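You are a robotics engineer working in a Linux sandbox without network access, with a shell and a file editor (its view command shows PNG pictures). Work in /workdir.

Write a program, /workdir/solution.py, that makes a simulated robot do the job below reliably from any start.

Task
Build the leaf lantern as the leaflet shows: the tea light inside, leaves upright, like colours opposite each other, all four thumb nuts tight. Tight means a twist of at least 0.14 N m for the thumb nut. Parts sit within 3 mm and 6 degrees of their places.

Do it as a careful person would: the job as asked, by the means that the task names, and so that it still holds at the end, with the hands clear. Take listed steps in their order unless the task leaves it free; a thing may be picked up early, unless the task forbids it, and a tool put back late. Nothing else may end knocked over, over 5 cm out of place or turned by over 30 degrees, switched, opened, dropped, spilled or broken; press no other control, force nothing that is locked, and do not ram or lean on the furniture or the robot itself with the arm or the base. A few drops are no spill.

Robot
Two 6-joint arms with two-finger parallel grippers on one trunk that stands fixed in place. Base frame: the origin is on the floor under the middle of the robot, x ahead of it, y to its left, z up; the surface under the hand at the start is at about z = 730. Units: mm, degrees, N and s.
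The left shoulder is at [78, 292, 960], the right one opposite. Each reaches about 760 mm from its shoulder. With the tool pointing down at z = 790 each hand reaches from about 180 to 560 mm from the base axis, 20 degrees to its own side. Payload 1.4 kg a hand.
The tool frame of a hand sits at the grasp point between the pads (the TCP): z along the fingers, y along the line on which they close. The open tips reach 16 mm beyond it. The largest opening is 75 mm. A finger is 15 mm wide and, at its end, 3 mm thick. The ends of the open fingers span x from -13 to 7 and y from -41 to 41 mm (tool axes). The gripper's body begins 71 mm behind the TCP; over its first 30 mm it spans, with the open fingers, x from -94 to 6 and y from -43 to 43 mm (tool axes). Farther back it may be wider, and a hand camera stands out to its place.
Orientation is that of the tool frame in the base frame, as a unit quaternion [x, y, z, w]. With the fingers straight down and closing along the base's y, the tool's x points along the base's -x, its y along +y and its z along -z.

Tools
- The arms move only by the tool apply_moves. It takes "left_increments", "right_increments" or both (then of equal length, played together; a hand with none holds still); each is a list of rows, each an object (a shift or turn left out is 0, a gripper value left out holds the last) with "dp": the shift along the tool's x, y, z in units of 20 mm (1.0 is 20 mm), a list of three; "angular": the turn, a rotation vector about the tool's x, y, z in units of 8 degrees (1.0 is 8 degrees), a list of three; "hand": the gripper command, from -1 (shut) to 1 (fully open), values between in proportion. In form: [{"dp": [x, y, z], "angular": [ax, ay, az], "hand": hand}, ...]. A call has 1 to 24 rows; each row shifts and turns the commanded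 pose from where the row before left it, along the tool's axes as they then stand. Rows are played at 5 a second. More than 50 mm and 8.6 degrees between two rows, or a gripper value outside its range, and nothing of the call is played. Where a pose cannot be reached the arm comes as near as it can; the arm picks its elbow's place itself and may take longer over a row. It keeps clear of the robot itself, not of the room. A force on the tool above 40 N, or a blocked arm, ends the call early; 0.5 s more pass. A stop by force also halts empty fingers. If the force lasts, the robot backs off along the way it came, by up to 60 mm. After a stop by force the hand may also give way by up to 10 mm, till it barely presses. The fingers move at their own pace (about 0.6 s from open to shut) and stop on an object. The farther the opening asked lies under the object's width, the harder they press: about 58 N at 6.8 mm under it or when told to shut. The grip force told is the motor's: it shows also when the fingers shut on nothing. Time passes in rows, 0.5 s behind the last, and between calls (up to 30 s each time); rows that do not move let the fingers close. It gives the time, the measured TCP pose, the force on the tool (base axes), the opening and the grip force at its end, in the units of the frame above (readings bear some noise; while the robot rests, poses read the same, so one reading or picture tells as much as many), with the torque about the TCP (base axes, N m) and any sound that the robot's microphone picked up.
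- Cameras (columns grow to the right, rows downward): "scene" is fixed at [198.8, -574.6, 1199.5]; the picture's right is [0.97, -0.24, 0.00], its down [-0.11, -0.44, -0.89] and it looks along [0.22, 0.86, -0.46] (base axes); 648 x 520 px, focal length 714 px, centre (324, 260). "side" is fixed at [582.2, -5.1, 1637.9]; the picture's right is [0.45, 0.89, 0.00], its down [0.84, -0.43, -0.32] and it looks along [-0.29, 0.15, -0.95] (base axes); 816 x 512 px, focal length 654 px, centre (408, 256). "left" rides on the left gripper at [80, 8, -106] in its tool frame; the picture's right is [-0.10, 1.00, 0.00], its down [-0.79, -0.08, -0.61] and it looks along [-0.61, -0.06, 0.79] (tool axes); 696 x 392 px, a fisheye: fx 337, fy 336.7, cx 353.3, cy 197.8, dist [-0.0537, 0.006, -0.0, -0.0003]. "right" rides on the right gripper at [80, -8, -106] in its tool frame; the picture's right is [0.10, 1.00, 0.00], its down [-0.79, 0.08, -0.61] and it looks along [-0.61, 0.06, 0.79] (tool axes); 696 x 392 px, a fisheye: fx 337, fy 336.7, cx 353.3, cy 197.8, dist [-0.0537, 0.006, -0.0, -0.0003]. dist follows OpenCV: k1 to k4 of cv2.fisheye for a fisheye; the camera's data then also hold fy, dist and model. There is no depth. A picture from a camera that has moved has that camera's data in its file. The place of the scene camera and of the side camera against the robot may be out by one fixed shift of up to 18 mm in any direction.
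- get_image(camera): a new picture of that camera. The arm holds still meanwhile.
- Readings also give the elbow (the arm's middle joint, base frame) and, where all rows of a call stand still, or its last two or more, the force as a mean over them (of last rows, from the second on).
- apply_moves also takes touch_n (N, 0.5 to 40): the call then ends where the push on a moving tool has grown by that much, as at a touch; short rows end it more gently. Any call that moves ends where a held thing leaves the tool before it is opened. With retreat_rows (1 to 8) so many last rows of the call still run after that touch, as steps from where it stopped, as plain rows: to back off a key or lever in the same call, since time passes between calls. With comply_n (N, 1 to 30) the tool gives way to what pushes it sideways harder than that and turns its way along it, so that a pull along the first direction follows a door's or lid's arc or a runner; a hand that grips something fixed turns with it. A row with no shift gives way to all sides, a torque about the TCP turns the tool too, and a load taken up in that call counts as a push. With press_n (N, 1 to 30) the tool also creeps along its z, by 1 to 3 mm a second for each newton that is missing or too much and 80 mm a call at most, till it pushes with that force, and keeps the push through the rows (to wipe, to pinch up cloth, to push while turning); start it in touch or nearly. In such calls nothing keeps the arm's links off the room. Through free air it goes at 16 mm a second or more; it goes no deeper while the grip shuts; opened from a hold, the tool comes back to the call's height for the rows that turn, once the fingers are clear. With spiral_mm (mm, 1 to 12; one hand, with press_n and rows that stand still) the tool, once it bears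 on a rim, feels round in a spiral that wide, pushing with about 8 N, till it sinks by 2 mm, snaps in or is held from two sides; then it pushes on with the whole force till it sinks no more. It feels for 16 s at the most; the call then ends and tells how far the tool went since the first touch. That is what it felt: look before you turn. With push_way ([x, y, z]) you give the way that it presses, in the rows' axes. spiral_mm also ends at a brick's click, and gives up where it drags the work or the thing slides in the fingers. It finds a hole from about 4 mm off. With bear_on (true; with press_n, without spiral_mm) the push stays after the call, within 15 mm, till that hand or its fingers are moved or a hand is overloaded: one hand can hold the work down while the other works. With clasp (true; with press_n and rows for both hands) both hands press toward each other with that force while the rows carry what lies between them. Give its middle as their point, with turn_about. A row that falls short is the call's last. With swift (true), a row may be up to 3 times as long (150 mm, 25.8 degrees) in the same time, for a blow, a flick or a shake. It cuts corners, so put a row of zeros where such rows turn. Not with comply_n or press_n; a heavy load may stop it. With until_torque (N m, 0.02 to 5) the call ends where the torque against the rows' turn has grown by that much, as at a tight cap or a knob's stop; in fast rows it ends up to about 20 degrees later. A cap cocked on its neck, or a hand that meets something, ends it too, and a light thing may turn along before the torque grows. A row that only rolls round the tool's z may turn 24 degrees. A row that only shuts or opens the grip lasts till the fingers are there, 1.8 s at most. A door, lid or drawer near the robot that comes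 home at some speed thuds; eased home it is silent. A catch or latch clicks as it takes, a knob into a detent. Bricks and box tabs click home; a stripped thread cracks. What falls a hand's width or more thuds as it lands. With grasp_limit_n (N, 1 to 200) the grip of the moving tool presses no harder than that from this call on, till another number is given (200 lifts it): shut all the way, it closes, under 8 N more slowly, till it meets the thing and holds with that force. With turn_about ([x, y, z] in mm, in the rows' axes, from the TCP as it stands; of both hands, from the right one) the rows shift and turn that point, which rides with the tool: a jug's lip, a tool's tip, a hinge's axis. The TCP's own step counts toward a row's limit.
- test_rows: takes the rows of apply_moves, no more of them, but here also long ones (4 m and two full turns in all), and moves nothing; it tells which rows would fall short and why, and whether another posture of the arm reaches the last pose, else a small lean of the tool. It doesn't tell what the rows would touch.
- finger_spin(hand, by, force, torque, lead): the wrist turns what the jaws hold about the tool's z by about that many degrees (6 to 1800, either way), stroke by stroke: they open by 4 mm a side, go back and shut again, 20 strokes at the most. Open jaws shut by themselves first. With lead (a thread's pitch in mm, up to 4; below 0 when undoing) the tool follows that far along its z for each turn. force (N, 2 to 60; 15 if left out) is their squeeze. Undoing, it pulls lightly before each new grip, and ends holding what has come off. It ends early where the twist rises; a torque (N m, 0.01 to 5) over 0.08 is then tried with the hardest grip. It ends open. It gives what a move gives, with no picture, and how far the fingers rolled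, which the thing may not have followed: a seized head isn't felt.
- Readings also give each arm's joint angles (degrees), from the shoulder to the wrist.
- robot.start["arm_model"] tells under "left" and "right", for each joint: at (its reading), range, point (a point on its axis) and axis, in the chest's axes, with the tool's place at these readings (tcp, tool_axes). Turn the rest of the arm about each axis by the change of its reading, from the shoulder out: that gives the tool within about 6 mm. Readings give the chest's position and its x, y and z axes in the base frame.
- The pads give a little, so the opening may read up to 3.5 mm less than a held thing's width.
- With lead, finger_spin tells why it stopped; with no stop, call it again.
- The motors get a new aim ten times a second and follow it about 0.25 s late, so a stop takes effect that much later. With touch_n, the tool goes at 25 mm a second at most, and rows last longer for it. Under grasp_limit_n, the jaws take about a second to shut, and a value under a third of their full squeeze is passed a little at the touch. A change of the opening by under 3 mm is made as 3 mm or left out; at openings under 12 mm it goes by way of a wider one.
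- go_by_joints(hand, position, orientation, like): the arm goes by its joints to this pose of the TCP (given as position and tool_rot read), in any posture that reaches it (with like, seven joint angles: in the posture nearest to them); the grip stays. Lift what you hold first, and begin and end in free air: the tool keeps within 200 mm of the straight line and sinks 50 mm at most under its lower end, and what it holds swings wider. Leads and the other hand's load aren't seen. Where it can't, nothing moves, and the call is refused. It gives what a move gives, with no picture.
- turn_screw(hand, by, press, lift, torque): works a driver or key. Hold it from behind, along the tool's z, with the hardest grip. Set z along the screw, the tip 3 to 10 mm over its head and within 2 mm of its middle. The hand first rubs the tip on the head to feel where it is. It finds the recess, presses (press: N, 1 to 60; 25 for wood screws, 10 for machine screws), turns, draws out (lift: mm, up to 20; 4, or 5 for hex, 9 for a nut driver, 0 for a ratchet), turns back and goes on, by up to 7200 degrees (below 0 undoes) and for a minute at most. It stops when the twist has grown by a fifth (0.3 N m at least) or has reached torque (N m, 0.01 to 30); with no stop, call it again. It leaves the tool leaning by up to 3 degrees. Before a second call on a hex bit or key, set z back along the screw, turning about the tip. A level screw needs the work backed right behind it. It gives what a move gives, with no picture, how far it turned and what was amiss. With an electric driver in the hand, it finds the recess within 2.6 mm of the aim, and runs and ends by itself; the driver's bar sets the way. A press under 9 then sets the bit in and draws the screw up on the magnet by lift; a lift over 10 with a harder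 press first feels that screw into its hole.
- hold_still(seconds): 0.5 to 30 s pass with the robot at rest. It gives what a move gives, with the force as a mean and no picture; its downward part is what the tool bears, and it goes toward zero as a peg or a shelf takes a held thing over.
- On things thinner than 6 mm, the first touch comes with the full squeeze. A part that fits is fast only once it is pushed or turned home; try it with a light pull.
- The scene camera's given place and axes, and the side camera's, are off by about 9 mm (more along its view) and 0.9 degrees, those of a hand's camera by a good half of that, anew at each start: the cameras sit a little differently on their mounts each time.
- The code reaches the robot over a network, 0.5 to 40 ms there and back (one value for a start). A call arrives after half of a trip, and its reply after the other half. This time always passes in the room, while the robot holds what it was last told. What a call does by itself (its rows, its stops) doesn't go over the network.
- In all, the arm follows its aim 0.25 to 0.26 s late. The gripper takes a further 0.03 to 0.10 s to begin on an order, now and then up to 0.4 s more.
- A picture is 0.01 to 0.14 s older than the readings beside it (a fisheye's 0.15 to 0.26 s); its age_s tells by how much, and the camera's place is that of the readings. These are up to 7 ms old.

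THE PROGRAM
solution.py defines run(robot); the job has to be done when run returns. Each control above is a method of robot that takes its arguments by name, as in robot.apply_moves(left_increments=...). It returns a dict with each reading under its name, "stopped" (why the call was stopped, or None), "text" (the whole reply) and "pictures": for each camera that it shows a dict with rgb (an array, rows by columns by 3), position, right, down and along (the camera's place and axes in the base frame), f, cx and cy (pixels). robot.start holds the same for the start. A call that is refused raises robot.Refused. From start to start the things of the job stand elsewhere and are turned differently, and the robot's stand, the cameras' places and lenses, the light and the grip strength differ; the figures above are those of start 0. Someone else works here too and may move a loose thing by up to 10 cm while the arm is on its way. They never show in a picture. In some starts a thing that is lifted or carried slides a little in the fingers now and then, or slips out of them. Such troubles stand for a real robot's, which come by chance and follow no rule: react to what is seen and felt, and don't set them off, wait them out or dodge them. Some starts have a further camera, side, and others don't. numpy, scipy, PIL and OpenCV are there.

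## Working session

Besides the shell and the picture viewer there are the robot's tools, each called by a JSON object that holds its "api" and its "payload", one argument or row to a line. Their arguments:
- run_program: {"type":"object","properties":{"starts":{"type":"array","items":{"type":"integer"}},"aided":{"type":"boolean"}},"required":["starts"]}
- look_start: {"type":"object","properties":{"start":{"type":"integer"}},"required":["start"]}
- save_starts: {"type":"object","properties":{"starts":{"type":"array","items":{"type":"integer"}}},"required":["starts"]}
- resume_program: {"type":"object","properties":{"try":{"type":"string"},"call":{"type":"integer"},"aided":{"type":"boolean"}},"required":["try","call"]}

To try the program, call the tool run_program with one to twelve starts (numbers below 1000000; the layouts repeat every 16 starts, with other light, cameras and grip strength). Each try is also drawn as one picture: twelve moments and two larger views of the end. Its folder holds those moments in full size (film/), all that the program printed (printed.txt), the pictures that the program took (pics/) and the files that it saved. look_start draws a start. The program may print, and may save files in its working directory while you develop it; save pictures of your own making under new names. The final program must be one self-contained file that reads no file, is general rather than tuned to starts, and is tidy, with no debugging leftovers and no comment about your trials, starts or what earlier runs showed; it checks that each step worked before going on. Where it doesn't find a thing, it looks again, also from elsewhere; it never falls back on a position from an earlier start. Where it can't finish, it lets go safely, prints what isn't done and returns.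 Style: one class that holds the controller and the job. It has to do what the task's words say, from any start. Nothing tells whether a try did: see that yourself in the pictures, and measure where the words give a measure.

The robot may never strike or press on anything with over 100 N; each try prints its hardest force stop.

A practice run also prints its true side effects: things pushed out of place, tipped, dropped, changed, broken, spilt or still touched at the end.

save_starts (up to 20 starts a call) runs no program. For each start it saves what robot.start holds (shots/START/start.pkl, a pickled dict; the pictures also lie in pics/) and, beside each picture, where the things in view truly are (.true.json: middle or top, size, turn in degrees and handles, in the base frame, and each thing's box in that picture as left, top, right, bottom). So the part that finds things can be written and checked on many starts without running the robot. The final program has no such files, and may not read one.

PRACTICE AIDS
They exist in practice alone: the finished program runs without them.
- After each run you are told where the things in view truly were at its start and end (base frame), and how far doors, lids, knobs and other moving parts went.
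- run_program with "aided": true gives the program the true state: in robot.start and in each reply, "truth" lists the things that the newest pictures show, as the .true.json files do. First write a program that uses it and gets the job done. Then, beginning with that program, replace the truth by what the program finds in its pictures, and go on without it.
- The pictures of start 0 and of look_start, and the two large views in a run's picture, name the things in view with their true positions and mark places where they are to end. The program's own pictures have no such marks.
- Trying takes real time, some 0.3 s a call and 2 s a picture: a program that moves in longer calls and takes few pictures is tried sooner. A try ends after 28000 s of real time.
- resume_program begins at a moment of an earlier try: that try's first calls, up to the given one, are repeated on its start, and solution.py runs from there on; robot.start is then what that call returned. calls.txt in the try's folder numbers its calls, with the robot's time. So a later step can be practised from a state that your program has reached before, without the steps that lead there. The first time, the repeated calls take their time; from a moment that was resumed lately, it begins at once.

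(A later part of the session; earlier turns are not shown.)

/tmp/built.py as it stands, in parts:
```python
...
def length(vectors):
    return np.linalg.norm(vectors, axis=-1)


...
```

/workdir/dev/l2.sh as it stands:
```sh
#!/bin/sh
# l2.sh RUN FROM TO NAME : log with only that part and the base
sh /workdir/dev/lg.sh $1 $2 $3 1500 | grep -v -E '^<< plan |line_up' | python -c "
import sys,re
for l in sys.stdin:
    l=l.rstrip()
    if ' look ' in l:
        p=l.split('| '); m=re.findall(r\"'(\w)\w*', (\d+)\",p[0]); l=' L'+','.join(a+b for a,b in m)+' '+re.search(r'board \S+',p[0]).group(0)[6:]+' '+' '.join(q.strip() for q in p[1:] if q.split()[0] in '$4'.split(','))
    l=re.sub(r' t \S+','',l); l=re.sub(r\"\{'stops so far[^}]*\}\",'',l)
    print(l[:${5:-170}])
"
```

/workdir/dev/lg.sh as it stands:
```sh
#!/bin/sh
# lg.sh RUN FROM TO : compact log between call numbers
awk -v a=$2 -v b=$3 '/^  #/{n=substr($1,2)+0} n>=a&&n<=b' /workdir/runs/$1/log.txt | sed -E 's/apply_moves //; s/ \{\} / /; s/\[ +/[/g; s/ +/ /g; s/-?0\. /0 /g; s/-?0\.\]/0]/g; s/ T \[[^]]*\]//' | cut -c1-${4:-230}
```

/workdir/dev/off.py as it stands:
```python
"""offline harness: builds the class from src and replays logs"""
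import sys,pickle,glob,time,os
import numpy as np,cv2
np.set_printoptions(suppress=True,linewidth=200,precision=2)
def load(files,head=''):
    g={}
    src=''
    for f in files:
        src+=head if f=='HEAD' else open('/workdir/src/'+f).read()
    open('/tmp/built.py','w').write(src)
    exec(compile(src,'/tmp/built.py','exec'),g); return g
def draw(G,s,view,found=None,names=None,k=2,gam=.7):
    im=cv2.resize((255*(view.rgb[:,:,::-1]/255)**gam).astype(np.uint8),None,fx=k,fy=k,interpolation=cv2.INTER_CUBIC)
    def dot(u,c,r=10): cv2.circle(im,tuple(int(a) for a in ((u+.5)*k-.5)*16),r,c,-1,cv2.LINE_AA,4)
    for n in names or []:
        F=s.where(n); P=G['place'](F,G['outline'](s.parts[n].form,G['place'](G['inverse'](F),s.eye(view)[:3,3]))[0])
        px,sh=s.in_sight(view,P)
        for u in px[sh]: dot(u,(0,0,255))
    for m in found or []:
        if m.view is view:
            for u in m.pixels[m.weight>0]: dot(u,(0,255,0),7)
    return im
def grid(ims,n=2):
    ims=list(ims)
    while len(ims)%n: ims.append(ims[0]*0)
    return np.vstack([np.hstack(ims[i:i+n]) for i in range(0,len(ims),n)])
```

```bash
cd /workdir; f() { sh dev/l2.sh 034_start$1 $2 $3 $4 260 | grep -v "^<< offset\|^>> back\|^>> travel\|^>> recov" | cut -c1-${5:-150}; }; f 86 589 605 nut2,base 190 | tail -n +4| head -24; cd dev; python rp.py 034_start86 ../v/b1.png 572,4,nut2,7 580,4,nut2,7 609,4,nut2,7; python rp.py 034_start80 ../v/b2.png 811,4,nut1,7 || true; python - <<'E'
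import cv2
a=cv2.imread('../v/b1.png'); b=cv2.imread('../v/b2.png'); a[440:880,700:1400]=b[:440,:700]; cv2.imwrite('../v/a1.png',a)
E
grep -B3 "TROUBLE 811" ../runs/034_start80/log.txt | cut -c1-150
```

```text
 Lr593 1.00 nut2 0.51/69 [-0.6 -0.42 0.13 -0.32 -0.27 0 ] base 0.85/54 [-0.1 0.08 0 0 0 -0.02]
<< regain nut2 True 0.3s
 Lr593 1.00 nut2 0.59/79 [-0.16 -0.01 0.14 0.1 0.2 0 ] base 0.85/54 [-0.02 0 0 0 0 -0.02]
 #594 right 3 w 34.8 F [-4.7, -2.5, -0.5]
 Lr595 1.00 nut2 0.59/79 [-0.07 0.11 0.19 0.07 -0.04 0 ] base 0.89/56 [0.13 0.04 0 0 0 -0.1 ]
<< regain nut2 False 0.2s
 Lr595 1.00 nut2 0.57/79 [0.01 0.04 0.1 0.09 0.02 0 ] base 0.89/56 [-0.03 0.02 0 0 0 0.01]
 #596 right 1 {'grasp_limit_n': 200} w 19.5 F [1.0, 0.3, 1.8]
 Lr597 1.00 nut2 0.60/58 [0.12 -0.03 -0.01 0.08 0.22 0 ] base 0.79/56 [-0.11 0.09 0 0 0 -0.08]
 #598 right 6 w 19.5 F [-2.0, -1.5, -0.3]
 Lr599 1.00 nut2 0.51/59 [-0.05 -0.32 -0.26 -0.62 0.25 -0.07] base 0.84/50 [-0.03 -0.02 0 0 0 -0.01]
<< regain nut2 True 0.4s
 Lr599 1.00 nut2 0.62/63 [0.07 0 0.02 0 -0.14 0 ] base 0.86/50 [-0.02 0.04 0 0 0 0 ]
<< plan_aside nut2 [{cost=2.94 name=nut2 hand=right grip=<[-12.63 0.11 7.25] z[0.96 0 0.28] yaw 3> end=<[-72.2 46.8 7.34] z[0.14 0.87 0.47] yaw 81> goal=<[-72.19 47.28 21.9 ] z[0.11 0.69 -0.
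>> pick right nut2 <[-12.63 0.11 7.25] z[0.96 0 0.28] yaw 3>
>> insert right nut2 seat<[-72.2 46.8 0 ] z[0 0 1.] yaw -159>
 #600 left 20 w 74.9 F [-2.0, 0.3, -1.2]
 #601 right 22 w 19.5 F [0.3, 0.7, 0.7]
<< follow_board True 0.0s
 Lr602 0.89 nut2 0.63/62 [-0.27 -0.03 -0.02 -0.26 0.17 -0.03] base 1.00/35 [0.95 -0.04 0 0 0 -0.01]
<< regain nut2 True 0.4s
 Lr602 0.94 nut2 0.70/64 [-0.01 0 -0.01 -0.07 0.05 -0.01] base 1.00/35 [0.04 -0.04 0 0 0 0.03]
 #603 right 3 w 19.5 F [-0.7, -0.6, 0.7]
 Lr604 0.69 nut2 0.63/63 [-0.02 -0.01 0.18 -0.05 -0.35 -0.02] base 1.00/47 [0.59 -1.02 0 0 0 -0.13]
<< regain base False 1.1s
   look [('left', 811)] board 0.98 left [-0.02  0.05  0.18 -0.01 -0.02 -0.03] | nut3 0.38/69 [-0.05  0.05  0.14 -0.   -0.   -0.  ] | roof 0.96/73 [-0.
>> lose nut3 is not on its rod
!! TROUBLE 811 the thumb nut is not on its rod
```

View /workdir/v/a1.png

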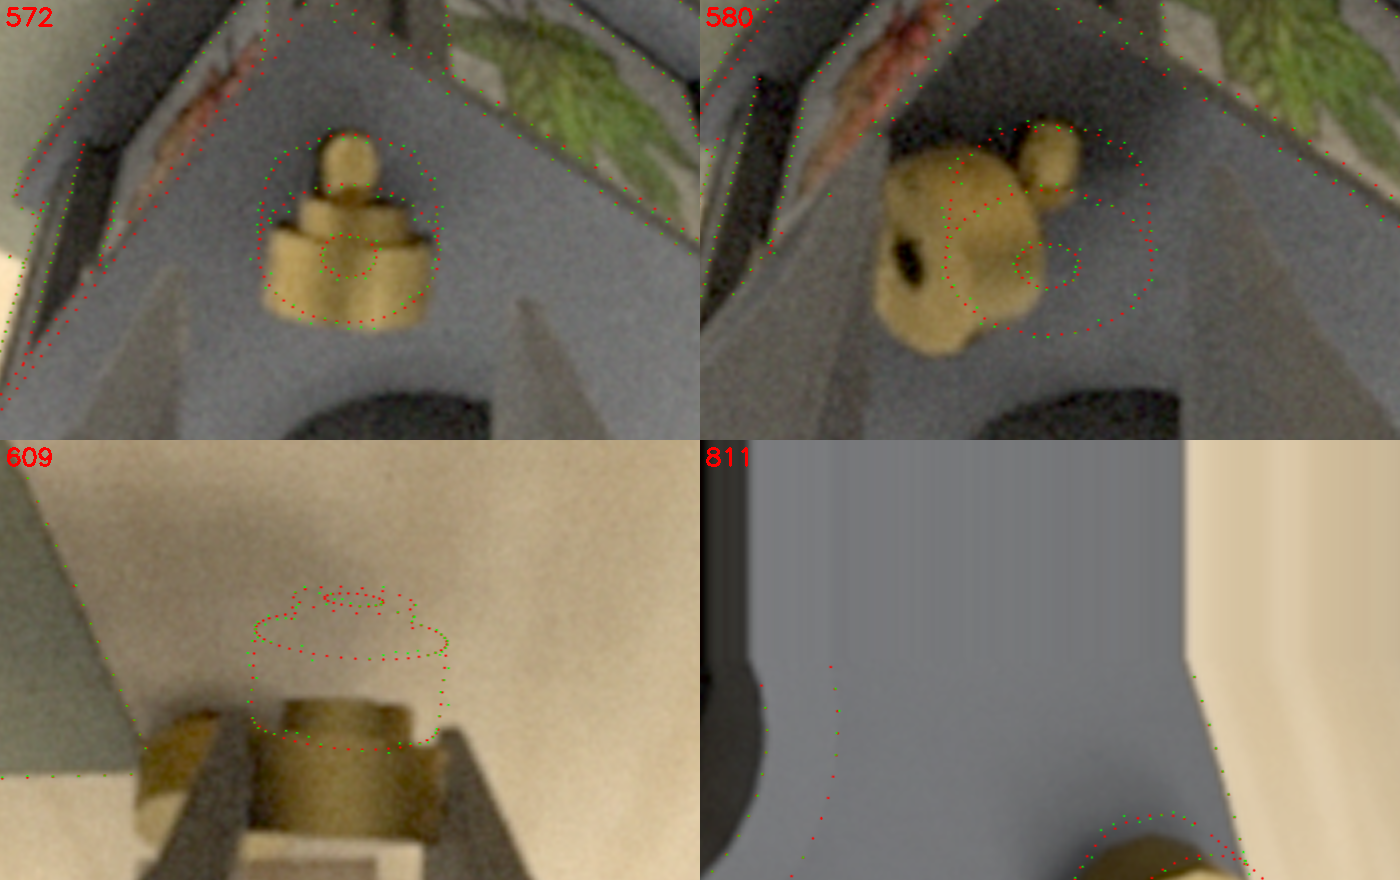

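```bash
cd /workdir/dev; cat > t11.py <<'E'
from rp import *
def grain(rgb):
    g=rgb; d=length(cv2.blur(g,(2,1))[:,2:]-cv2.blur(g,(2,1))[:,:-2])
    return d
for r in ('034_start86','034_start80','034_start81','034_start92','034_start95','034_start90','034_start84','034_start93','034_start94','034_start91','034_start85','034_start89'):
    o=[]
    for h in ('left','right'):
        fs=sorted(glob.glob(f'/workdir/runs/{r}/pics/*_{h}.png'))[40:200:40]; v=[]
        for f in fs:
            rgb=cv2.imread(f).astype(np.float32)[20:-20,150:-150]; d=grain(rgb); L=rgb[:,1:-1].mean(-1)
            v.append([np.median(d),np.median(d[L<90]),np.median(d[L>150])])
        o.append(np.mean(v,0))
    print(r[-2:],*o)
E
python t11.py; python rp.py 034_start80 ../v/b2.png 811,4,nut3,7 804,4,nut3,7; sh l2.sh 034_start86 555 570 nut2 130 | grep -v "^>> back\|^>> trav"
```

```text
86 [2.02 1.78 2.68] [4.78 4.61 4.71]
80 [2.1  1.82 2.48] [3.22 2.64 3.44]
81 [2.72 2.32 3.66] [3.8  3.44 3.91]
92 [4.72 4.54 4.63] [5.1  4.79 5.12]
95 [3.09 2.78 3.26] [3.97 3.5  4.34]
90 [3.44 3.36 3.3 ] [5.49 5.36 5.21]
84 [3.69 3.38 4.07] [2.82 2.44 2.91]
93 [2.69 2.42 2.82] [2.37 2.24 2.17]
94 [3.18 2.91 3.23] [3.38 2.91 3.67]
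91 [4.08 4.01 3.78] [4.09 3.78 4.64]
85 [3.06 2.61 4.11] [3.79 3.31 4.4 ]
89 [3.04 2.83 3.56] [3.6  3.34 3.58]
 #555 right 2 w 19.5 F [-1.5, -0.6, -0.8]
 Lr556,l557 0.98 nut2 0.78/69 [-0.05 0.05 -0.12 -0.38 0.03 -0.01]
<< regain nut2 True 0.7s
 Lr556,l557 0.98 nut2 0.80/70 [-0.07 -0.21 0.2 -1.51 0.04 -0.01]
 #558 right 2 w 19.5 F [-2.1, -2.1, 0.0]
 #559 right 2 w 19.5 F [0.6, 0.8, 0.3]
 Lr560,l561 0.98 nut2 0.75/70 [0.02 -0.09 0.08 -0.02 0.06 -0.02]
<< regain nut2 False 0.8s
 Lr560,l561 0.98 nut2 0.76/70 [0 -0.08 0.07 -0.02 0.06 -0.01]
<< offset nut2 [0.1 -0.05 5.25] 0.0s
 #562 right 4 w 19.5 F [1.7, 1.3, 5.8]
 Lr563,l564 0.97 nut2 0.82/70 [0.03 -0.12 0.12 -0.13 0.03 -0.01]
<< offset nut2 [-0.38 -0.24 0.01] 0.0s
<< offset nut2 [-0.38 -0.24 0.01] 0.0s
<< offset nut2 [-0.38 -0.24 0.01] 0.0s
<< offset nut2 [-0.38 -0.24 0.01] 0.0s
<< offset nut2 [-0.38 -0.24 0.01] 0.0s
<< offset nut2 [-0.38 -0.24 0.01] 0.0s
<< offset nut2 [-0.38 -0.24 0.01] 0.0s
<< offset nut2 [-0.38 -0.24 0.01] 0.0s
<< offset nut2 [-0.38 -0.24 0.01] 0.0s
>> start_nut right nut2 seat<[50 -50 122.6] z[0 0 1.] yaw -30>
 #565 right 9 {'swift': True} w 19.5 F [-3.2, -0.8, 3.8]
 stroke nut2 (-30.00000000000003, -90.00000000000003, 3.0) felt [0.00] left 5.73/0.17
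 #566 right 1 w 19.5 F [-3.3, -2.4, -1.3]
 #567 right 1 w 31.7 F [-0.5, -0.5, -0.4]
 Lr568,l569 0.98 nut2 0.53/98 [-0.06 0.01 -0.12 0 0 0 ]
 #570 right 3 w 31.7 F [0.8, 0.1, -0.6]
>> run_down nut2
<< plan_strokes nut2 {cost=50.74 name=nut2 hand=right grip=<[-1.22 0 21.06] z[0.17 0 -0.98] yaw 180> first=120 last=-60 pin=None a
```

View /workdir/v/b2.png

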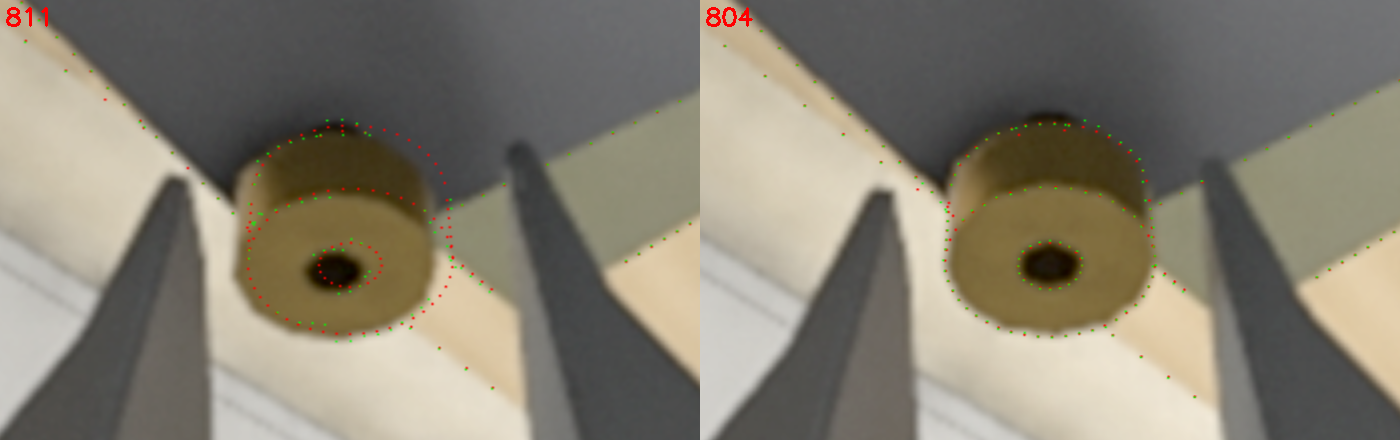

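```bash
cd /workdir; wc src/*; cat dev/mk.sh; cat src/a_geometry* src/b1_kit*
```

```text
   228   1157   8891 src/a_geometry.py
   215   1799  12335 src/b1_kit.py
    75    687   4600 src/b2_arm.py
   263   1700  14856 src/c_class.py
   252   1594  14351 src/d_vision.py
   220   1707  14368 src/e_find.py
    95    490   5183 src/f_survey.py
   190   1560  12697 src/g_plan.py
   258   1644  14866 src/h_handle.py
   117    734   6653 src/i_nuts.py
   117    469   4901 src/j_job.py
     4      3     51 src/z_run.py
  2034  13544 113752 total
#!/bin/sh
# usage: mk.sh [dev experiment file]   (no argument: clean build)
cd /workdir
if [ -n "$1" ]; then cat $(ls src/[a-y]*.py | sort) dev/devmix.py "$@" > solution.py; else cat $(ls src/*.py | sort) > solution.py; fi
python -m py_compile solution.py
"""Builds the leaf lantern with two arms, guided by the cameras on the hands.

All poses are 4 x 4 matrices in mm. The frame of the job is the robot's base frame with the
work board fixed in it; every look fits the outlines of the known parts to the pictures, which
gives the true pose of the hands and of the parts, whatever the arms' own readings say.
"""
from contextlib import suppress
from copy import copy
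from functools import lru_cache
from itertools import islice, product
from types import SimpleNamespace

import cv2
import numpy as np
from scipy.linalg import block_diag
from scipy.spatial import ConvexHull, cKDTree
from scipy.spatial.transform import Rotation

HANDS = ("left", "right")
OTHER = {"left": "right", "right": "left"}
SIDE = {"left": 1, "right": -1}
X, Y, Z = np.eye(3)


# ---------------------------------------------------------------------------- poses

def turn(vector):
    """Rotation matrix of a rotation vector in degrees."""
    return cv2.Rodrigues(np.radians(np.asarray(vector, float)))[0]


def turn_of(matrix):
    """Rotation vector, in degrees, of a rotation matrix or a pose."""
    return Rotation.from_matrix(matrix[:3, :3]).as_rotvec(degrees=True)


def pose(position=(0, 0, 0), rotation=np.eye(3)):
    result = np.eye(4)
    result[:3, :3], result[:3, 3] = rotation, position
    return result


def upright(position, yaw=0.0):
    return pose(position, turn(Z * yaw))


def pointing(position, yaw=0.0, tilt=0.0, roll=0.0):
    """Tool pose: fingers down, tilted toward the heading yaw and rolled about that heading."""
    return pose(position, turn(Z * yaw) @ turn(X * roll) @ turn(-Y * tilt) @ np.diag([-1.0, 1, -1]))


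def inverse(frame):
    return pose(-frame[:3, :3].T @ frame[:3, 3], frame[:3, :3].T)


def place(frame, points):
    return np.asarray(points, float) @ frame[:3, :3].T + frame[:3, 3]


def shifted(frame, shift):
    return pose(frame[:3, 3] + shift, frame[:3, :3])


def nudged(frame, twist):
    """The frame shifted and turned along its own axes."""
    return frame @ pose(twist[:3], turn(twist[3:]))


def twist_between(start, end):
    step = inverse(start) @ end
    return np.r_[step[:3, 3], turn_of(step)]


def between(start, end, share):
    return nudged(start, share * twist_between(start, end))


def carried_spread(frame, doubt):
    """Covariance of a pose whose doubt is given along and about the axes of a frame fixed in it."""
    rotation, lever = frame[:3, :3], np.cross(frame[:3, 3], np.radians(frame[:3, :3].T)).T
    effect = np.block([[rotation, lever], [np.zeros((3, 3)), rotation]])
    return effect @ np.diag(np.square(doubt)) @ effect.T


def yaw_of(frame):
    return np.degrees(np.arctan2(frame[1, 0], frame[0, 0]))


def lean_of(frame):
    return np.degrees(np.arccos(np.clip(frame[2, 2], -1, 1)))


def wrap(angle, period=360.0):
    return (angle + period / 2) % period - period / 2


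def length(vectors):
    return np.linalg.norm(vectors, axis=-1)


def unit(vectors):
    return vectors / (length(vectors)[..., None] + 1e-12)


def circle(count):
    angles = (np.arange(count) + 0.5) * 2 * np.pi / count
    return np.stack([np.cos(angles), np.sin(angles), 0 * angles], 1)


# ---------------------------------------------------------------------------- lenses

def project(lens, points):
    """Pixels of points given in a camera's frame."""
    x, y, z = np.moveaxis(points, -1, 0)
    if lens.get("model") != "fisheye":
        z = np.maximum(z, 1e-6)
        return np.stack([lens["f"] * x / z + lens["cx"], lens["f"] * y / z + lens["cy"]], -1)
    radius = np.hypot(x, y) + 1e-9
    angle = np.minimum(np.arctan2(radius, z), 1.6)
    scale = angle * np.polyval([*lens["dist"][::-1], 1], angle ** 2) / radius
    return np.stack([lens["f"] * scale * x + lens["cx"], lens["fy"] * scale * y + lens["cy"]], -1)


def camera_pose(picture):
    axes = np.array([picture["right"], picture["down"], picture["along"]]).T
    return pose(picture["position"], Rotation.from_matrix(axes).as_matrix())


# ---------------------------------------------------------------------------- shapes
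# A shape is a list of pieces. An edge sample is a row of point, tangent and the normals of the
# two faces that meet there; a barrel is a round wall, whose outline depends on the viewpoint; a
# solid is a convex lump that hides what lies behind it.

def edge(start, end, face, other_face, step=3.0):
    start, end = np.array(start, float), np.array(end, float)
    count = max(1, int(length(end - start) / step))
    points = start + (np.arange(count)[:, None] + 1) / (count + 1) * (end - start)
    return [("edge", np.hstack([points, np.tile(np.r_[unit(end - start), face, other_face], (count, 1))]))]


def rim(corners, height, facing=1, step=3.0):
    """Edges of a level polygon: anticlockwise round a lump, clockwise round a hollow."""
    pieces = []
    for a, b in zip(corners, np.roll(corners, -1, 0)):
        a, b = np.r_[a, height], np.r_[b, height]
        pieces += edge(a, b, unit(np.cross(b - a, Z)), facing * Z, step)
    return pieces


def rectangle(half_x, half_y, x=0.0, y=0.0):
    return np.array([[-1, -1], [1, -1], [1, 1], [-1, 1]]) * [half_x, half_y] + [x, y]


def uprights(corners, low, high, step=3.0):
    pieces = []
    for before, here, after in zip(np.roll(corners, 1, 0), corners, np.roll(corners, -1, 0)):
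        faces = [unit(np.cross(np.r_[side, 0], Z)) for side in (here - before, after - here)]
        pieces += edge(np.r_[here, low], np.r_[here, high], *faces, step)
    return pieces


def solid(points):
    points = np.array(points, float)
    planes = np.unique(ConvexHull(points).equations.round(6), axis=0)
    middle = (points.min(0) + points.max(0)) / 2
    return [("solid", SimpleNamespace(points=points, planes=planes, middle=middle, radius=length(points - middle).max()))]


def lump(corners, low, high):
    return solid([[*corner, z] for corner in corners for z in (low, high)])


def block(corners, low, high, step=3.0):
    return rim(corners, high, 1, step) + rim(corners, low, -1, step) + uprights(corners, low, high, step) + lump(corners, low, high)


def ring(radius, height, facing=1, outward=1, x=0.0, y=0.0, step=2.0):
    out = circle(max(8, int(2 * np.pi * radius / step)))
    return [("edge", np.hstack([radius * out + [x, y, height], np.cross(Z, out), outward * out, 0 * out + facing * Z]))]


def barrel(radius, low, high, x=0.0, y=0.0, step=3.0):
    count = max(2, int((high - low) / step))
    heights = low + (high - low) * (np.arange(count) + 1) / (count + 1)
    return [("barrel", np.array([[x, y, z, radius] for z in heights]))] + lump(radius * circle(12)[:, :2] + [x, y], low, high)


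def drum(radius, low, high, step=2.0):
    return ring(radius, high, 1, step=step) + ring(radius, low, -1, step=step) + barrel(radius, low, high, step=step)


def shape(pieces, dark=False):
    def of(kind):
        return [piece for name, piece in pieces if name == kind]
    return SimpleNamespace(edges=np.vstack(of("edge") + [np.zeros((0, 12))]), barrels=np.vstack(of("barrel") + [np.zeros((0, 4))]),
                           solids=of("solid"), dark=dark)


def outline(form, eye):
    """Points, tangents and outward directions (zero on a crease) of the edges that face the eye, and which are dark inside."""
    points, tangents, one, two = np.split(form.edges, 4, 1)
    sight = unit(eye - points)
    first, second = (sight * one).sum(1), (sight * two).sum(1)
    seen = np.maximum(first, second) > 0.03
    outward = (one + two) * (np.minimum(first, second) < 0)[:, None]
    axis, radius = form.barrels[:, :3], form.barrels[:, 3:]
    toward = (eye - axis) * [1, 1, 0]
    cosine = np.minimum(radius / (length(toward)[:, None] + 1e-9), 1)
    walls = [unit(toward) * cosine + side * np.cross(Z, unit(toward)) * np.sqrt(1 - cosine ** 2) for side in (1, -1)]
    return (np.vstack([points[seen], *(axis + radius * wall for wall in walls)]), np.vstack([tangents[seen], np.tile(Z, (2 * len(axis), 1))]),
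            np.vstack([outward[seen], *walls]), np.repeat([form.dark, False], [seen.sum(), 2 * len(axis)]))


def hidden(form, eye, points, margin):
    """Which points the shape, grown by the margin, hides from the eye (all in its own frame)."""
    result = np.zeros(len(points), bool)
    rays = points - eye
    squares = (rays ** 2).sum(1)
    for body in form.solids:
        share = np.clip(rays @ (body.middle - eye) / squares, 0, 1)
        near = np.nonzero(length(eye + share[:, None] * rays - body.middle) < body.radius + 2 * abs(margin))[0]
        if len(near):
            slope = rays[near] @ body.planes[:, :3].T
            slope[np.abs(slope) < 1e-9] = 1e-9
            crossing = (margin - body.planes @ np.r_[eye, 1]) / slope
            enter = np.where(slope < 0, crossing, 0).max(1)
            result[near] |= enter < np.minimum(np.where(slope > 0, crossing, 1).min(1), 1)
    return result


# ---------------------------------------------------------------------------- the kit
# Each part has its origin in the middle of its foot. The board's is in the middle of its top.

BOARD_TOP = 739.0                           # about; in the robot's frame
BOARD, TABLE = np.array([175.0, 360.0]), -9.0  # half the board's size, and the height of the table under it
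MAT = np.array([55.0, 0.0, 1.0])            # middle of the mat's top on the board
BASE_TOP, SEAT, ROD_TIP = 15.0, 11.0, 126.0  # heights on the base: its top, its hollows, the rods' tips
CORNERS = rectangle(50, 50)                 # the rods
POST_HEIGHT, PANE_HEIGHT, NUT_HEIGHT, DOME_PLUG = 100.0, 98.0, 14.1, 10.0
ROOF_PLATE, ROOF_HEIGHT, COLLAR = 5.7, 21.8, 26.0
ROOF_SEAT = SEAT + POST_HEIGHT
NUT_DOWN = ROOF_SEAT + ROOF_PLATE
NUT_LEAD_IN, NUT_GRIP, PITCH = 3.4, 4.0, 1.0  # how far a nut slips on unturned, how high the fingertips hold it, its thread
CELL = 1.5                                  # grid on which things are searched for
PAD = np.array([0.0, 0.0, 7.0])             # middle of the pads in the tool frame


def board_shape():
    return shape(rim(rectangle(95, 95, *MAT[:2]), MAT[2], step=4) + rim(rectangle(*BOARD), 0, step=12))


def room_shape():
    """The racks, and the leaflet that leans back behind the board."""
    pieces = lump(rectangle(18, 108, -50, 232.5), 0, 12)
    for y in (-265, -205):
        pieces += lump(rectangle(83, 6, 62.5, y), 0, 21)
    for step in range(12):
        pieces += lump(rectangle(80, 360, 280 + 13 * step), TABLE, 25 * step + 15)
    return shape(pieces)


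def base_shape():
    pieces = block(rectangle(66, 66), 0, BASE_TOP)
    for x, y in CORNERS:
        pieces += barrel(3, BASE_TOP, ROD_TIP - 10, x, y, step=4) + barrel(3, ROD_TIP - 10, ROD_TIP - 1, x, y, step=1.5)
    return shape(pieces, dark=True)


def post_shape():
    quarter = np.array([[-10, -10], [-2.2, -10], [-2.2, -6], [2.2, -6], [2.2, -10]])
    section = np.vstack([quarter @ turn(Z * angle)[:2, :2].T for angle in (0, 90, 180, 270)])
    square = rectangle(10, 10)
    return shape(rim(section, POST_HEIGHT, 1, 2) + rim(section, 0, -1, 2) + uprights(square, 0, POST_HEIGHT)
                 + lump(square, 0, POST_HEIGHT), dark=True)


def pane_shape():
    """A dark frame round a light window. The short normals keep the window's edges out of glancing views."""
    pieces, window = block(rectangle(43, 1.5), 0, PANE_HEIGHT), np.insert(rectangle(35.5, 41.2), 1, 0, 1)
    for side, k in product((-1, 1), range(4)):
        start, end = window[[k - 1, k]] + [0, 1.5 * side, PANE_HEIGHT / 2]
        pieces += edge(start, end, 0.15 * side * Y, -0.15 * side * Y - 0.001 * unit(window[k - 1] + window[k]))
    return shape(pieces, dark=True)


def roof_shape():
    pieces = block(rectangle(66, 66), 0, ROOF_PLATE) + barrel(COLLAR, ROOF_PLATE, ROOF_HEIGHT)
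    pieces += ring(19.9, ROOF_HEIGHT, outward=-1) + ring(COLLAR, ROOF_HEIGHT)
    return shape(pieces, dark=True)


def nut_shape():
    bore = ring(3.3, NUT_HEIGHT, outward=-1, step=1) + ring(3.3, 0, -1, -1, step=1)
    return shape(drum(10.8, 4, NUT_HEIGHT, 1.5) + bore + ring(6.8, 0, -1, step=2.5) + barrel(6.8, 0, 4))


def light_shape():
    return shape(drum(18.3, 0, 16) + lump(3.5 * circle(6)[:, :2], 16, 33))


def dome_shape():
    cap = np.vstack([29 * circle(16) + (DOME_PLUG + 1) * Z, 8 * circle(16) + 21.5 * Z])
    return shape(ring(29, DOME_PLUG + 1) + ring(5.5, 36.7, step=1) + barrel(6, 22, 36, step=1.5) + solid(cap)
                 + lump(18 * circle(12)[:, :2], 0, DOME_PLUG))


def platform_shape():
    """The front of the robot, in its own frame."""
    pieces = lump(rectangle(155, 410), BOARD_TOP, 863)
    for side in (-1, 1):
        pieces += lump(65 * circle(12)[:, :2] + [60, 300 * side], 868, 1030)
    return shape(pieces)


def gripper_shape(opening):
    """The outlines of the fingers as the hand's own camera sees them, and the bulk of the hand."""
    pieces = []
    for side in (-1, 1):
        def at(x, y, z):
            return np.array([x, side * (opening / 2 + y), z])
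        tip, knuckle, root = at(7, 2.89, 16), at(7.1, 7.65, -11.7), at(7.05, 21.95, -46.1)
        pieces += edge(tip, knuckle, X, side * Y, 1.5) + edge(knuckle, root, X, side * Y, 1.5)
        pieces += edge(at(-19, 0.15, -1), at(-48, 2.05, -33), -side * Y, -X + Z, 1.5)
        pieces += edge(at(7, 1.3, 16), at(7, 2.5, 16), X, Z)
        pieces += solid([tip, knuckle, at(7, 0, 16), at(-8, 0, 16), at(-8, 3, 16), at(7, 0, -11.7), at(-29, 1, -11.7), at(-29, 6, -11.7)])
        pieces += solid([knuckle, at(7, 0, -11.7), at(-29, 1, -11.7), at(-29, 6, -11.7), *(at(x, y, -51) for x in (-70, 7) for y in (3, 24))])
        pieces += solid([at(x, y, z) for x in (-94, 7) for y in (3, 25) for z in (-50, -71)])
    pieces += lump(rectangle(50, 44, -44), -101, -68) + lump(36 * circle(8)[:, :2] + [-44, 0], -260, -101)
    pieces += lump(rectangle(38, 12, 30), -132, -108)
    return shape(pieces, dark=True)


def skin(form, spacing=6.0):
    """Points that cover the solids of a shape."""
    points = []
    for body in form.solids:
        for a, b, c in body.points[ConvexHull(body.points).simplices]:
            count = int(max(length(b - a), length(c - a), length(c - b)) / spacing) + 1
            shares = np.array([(i, j) for i in range(count + 1) for j in range(count + 1 - i)]) / count
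            points.append(a + shares @ [b - a, c - a])
    points = np.vstack(points)
    return points[np.unique((points / (0.6 * spacing)).round(), axis=0, return_index=True)[1]]


@lru_cache(maxsize=None)
def gripper_skin(opening):
    return skin(shape([("solid", body) for body in gripper_shape(opening).solids] + lump(rectangle(17, 24, 82), -126, -90)))


def grip(height, tilt, yaw=0.0, roll=0.0):
    """Tool pose in a part's frame with the middle of the pads at that height."""
    return pointing(height * Z, yaw, tilt, roll) @ pose(-PAD)


def grip_above(height, tilt, yaw=0.0):
    """The same, with the lowest corner of the fingers at that height."""
    return grip(height + 9 * np.cos(np.radians(tilt)) + 7.5 * abs(np.sin(np.radians(tilt))), tilt, yaw)


def squared(tool):
    """The grip that this one turns into once the part is free to lie flat against the pads."""
    pads = tool @ pose(PAD)
    return pose(pads[:3, 3], turn(np.degrees(np.cross(pads[:3, 1], unit(pads[:3, 1] * [1, 1, 0])))) @ pads[:3, :3]) @ pose(-PAD)


def centred(tool, square):
    """The same for a grip as it was seen, with the part's axis midway between the pads and, if it is square, a face flat on them."""
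    pads = tool @ pose(PAD)
    across = unit(pads[:3, 1] * [1, 1, 0]).round(0 if square else 9)
    return pose(pads[:3, 3] - (pads[:3, 3] @ across) * across, turn(np.degrees(np.cross(pads[:3, 1], across))) @ pads[:3, :3]) @ pose(-PAD)


def stance(top, height, symmetry):
    """The level outline that a part shows at that height when it stands upright."""
    edges = shape(top).edges
    return SimpleNamespace(edges=edges, height=height, radius=length(edges[:, :2]).max(), yaws=list(np.arange(0, symmetry, 2.5)) or [0.0])


def kind(form, title, material, jaws, rise, lift, symmetry, grips, upright_stance, leans=(), waist=0.0, paint=None):
    """What the robot needs to know about a kind of part.

    jaws holds what they read on it, what they need to go round it, and to leave it; they come down to it from rise mm above; lift
    frees it from where it stands; it looks the same after a turn of symmetry degrees; grips are pairs of a cost and a tool pose in its
    frame. When it has fallen, it rests at one of the leans, and is taken at the height of its waist. paint are points of its material."""
    points = skin(form)
    middle = (points.min(0) + points.max(0)) / 2
    if paint is None:
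        paint = points[np.linspace(0, len(points) - 1, 50).astype(int)]
        paint = paint - 1.5 * unit(paint - middle)
    return SimpleNamespace(form=form, skin=points, middle=middle, small=length(points - middle).max() < 40, title=title, material=material,
                           paint=paint, width=jaws[0], opening=jaws[1], release=jaws[2], rise=rise, lift=lift, grips=grips,
                           turns=[upright([0, 0, 0], yaw) for yaw in range(0, 360, symmetry)], stance=upright_stance, leans=(0, *leans), waist=waist)


def leaning(kind, tool):
    """How a part, held with this grip, stands on the board: a small one leans as far as the hand needs to stay clear of the board."""
    tilt = np.degrees(np.arctan2(-tool[2, 0], -tool[2, 2]))
    lean = pose(rotation=turn(kind.small * (tilt - np.clip(tilt, -30, 44)) * tool[:3, 1]))
    return shifted(lean, -min(place(lean, kind.skin)[:, 2].min(), place(lean @ tool, gripper_skin(kind.release))[:, 2].min() - 1.5) * Z)


def seat(frame, entry=0.0, hover=25.0, parent="base", sweep=0, free=False):
    """A place for a part. From entry mm above, it is guided; it comes down from hover mm above; there it is turned by sweep degrees.
    On a free one it may stand turned any way."""
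    return SimpleNamespace(frame=frame, entry=entry, hover=hover, parent=parent, sweep=sweep, free=free)


TILTS = (0, 10, 20, 30, 40, -15, -30)
PLATE = rim(rectangle(66, 66), 0, step=CELL)
COLLAR_GRIPS = [(abs(t - 20) / 5, grip_above(ROOF_PLATE + 2.5, t, yaw)) for t in TILTS[:5] for yaw in range(0, 360, 15)]
KINDS = {
    "base": kind(base_shape(), "base", "black", (5, 24, 22), 55, 0, 360,
                 [(abs(t - 20) / 5, pose([*corner, 0]) @ grip(90, t, np.degrees(np.arctan2(*-corner[::-1])) + yaw))
                  for t in TILTS[:5] for corner in CORNERS for yaw in range(-75, 76, 25)], stance(PLATE, BASE_TOP, 90)),
    "lantern": kind(base_shape(), "lantern", "black", (50.5, 70, 66), 35, 8, 360,
                    [(cost, pose(ROOF_SEAT * Z) @ tool) for cost, tool in COLLAR_GRIPS], stance(PLATE, ROOF_SEAT + ROOF_PLATE, 90)),
    "light": kind(light_shape(), "tea light", "white", (35.5, 52, 41), 45, 45, 15,
                  [(abs(t - 10) / 5, grip_above(5, t)) for t in (*TILTS, 25, 35)], stance(ring(18.3, 0, step=1), 16, 0), (90, 132), 8,
                  np.vstack([radius * circle(12) + 15 * Z for radius in (8, 12, 16)])),
    "post": kind(post_shape(), "post", "black", (19.3, 35, 30), 48, 45, 90,
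                 [(abs(t - 20) / 5 + (h - 70) / 5, grip(h, t)) for t in range(0, 51, 5) for h in (70, 84)],
                 stance(rim(rectangle(10, 10), 0, step=1), POST_HEIGHT, 90), (90,), 76),
    "pane": kind(pane_shape(), "pane", "black", (2.1, 22, 14), 32, 36, 180,
                 [(abs(t - 15) / 5, grip(86, t)) for t in range(0, 51, 5)]
                 + [(t / 5 + 4 + 0.8 * abs(roll), pointing((PANE_HEIGHT - 3) * Z, 0, t, roll) @ pose(-13 * Z))
                    for t in (0, 10, 20) for roll in range(-21, 22, 2) if abs(roll) > 2],
                 None, (90,), paint=shape(rim(rectangle(40, 46, 0, 49), 0, step=7)).edges[:, [0, 2, 1]]),
    "roof": kind(roof_shape(), "roof", "black", (50.5, 70, 64), 45, 45, 90,
                 [entry for k, entry in enumerate(COLLAR_GRIPS) if k % 24 < 6], stance(PLATE, ROOF_PLATE, 90), (180,)),
    "nut": kind(nut_shape(), "thumb nut", "brass", (20, 35, 32), 45, 45, 15, [(abs(t - 10) / 4, grip_above(NUT_GRIP, t)) for t in TILTS],
                stance(ring(10.8, 0, step=1), NUT_HEIGHT, 0), (90, 180), 9),
    "dome": kind(dome_shape(), "dome", "brass", (11, 28, 24), 45, 45, 15, [(abs(t - 15) / 5, grip_above(24, t)) for t in TILTS],
                 stance(ring(29, 0, step=1), DOME_PLUG + 1, 0), (45, 130), 30),
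}
POSTS, PANES, NUTS = ([f"{name}{k}" for k in range(4)] for name in ("post", "pane", "nut"))
LIGHT_SEAT = seat(pose(12 * Z), 3, 120)
POST_SEATS = [seat(pose([*CORNERS[k], SEAT]), ROD_TIP - SEAT, 125) for k in (1, 2, 0, 3)]
PANE_SEATS = [seat(upright([x, y, SEAT], 90 * (y == 0)), POST_HEIGHT, 110) for x, y in ((50, 0), (0, 50), (0, -50), (-50, 0))]
NUT_SEATS = [seat(pose([*CORNERS[k], ROD_TIP - NUT_LEAD_IN]), NUT_LEAD_IN, 18, sweep=60) for k in (1, 3, 2, 0)]
PIN_SPOTS = [turn(Z * yaw) @ [53, along, NUT_DOWN] for yaw in (0, 90, 180, 270) for along in (-20, 0, 20)]
RACK_SLOTS = [seat(upright([-5 + 45 * k, -235, 0], 90), 21, 32, None) for k in range(4)]
ROOF_PLACE = seat(pose(ROOF_SEAT * Z), ROD_TIP - ROOF_SEAT, 25)
DOME_SEAT = seat(pose((ROOF_SEAT + ROOF_HEIGHT - DOME_PLUG) * Z), DOME_PLUG, 22)
```

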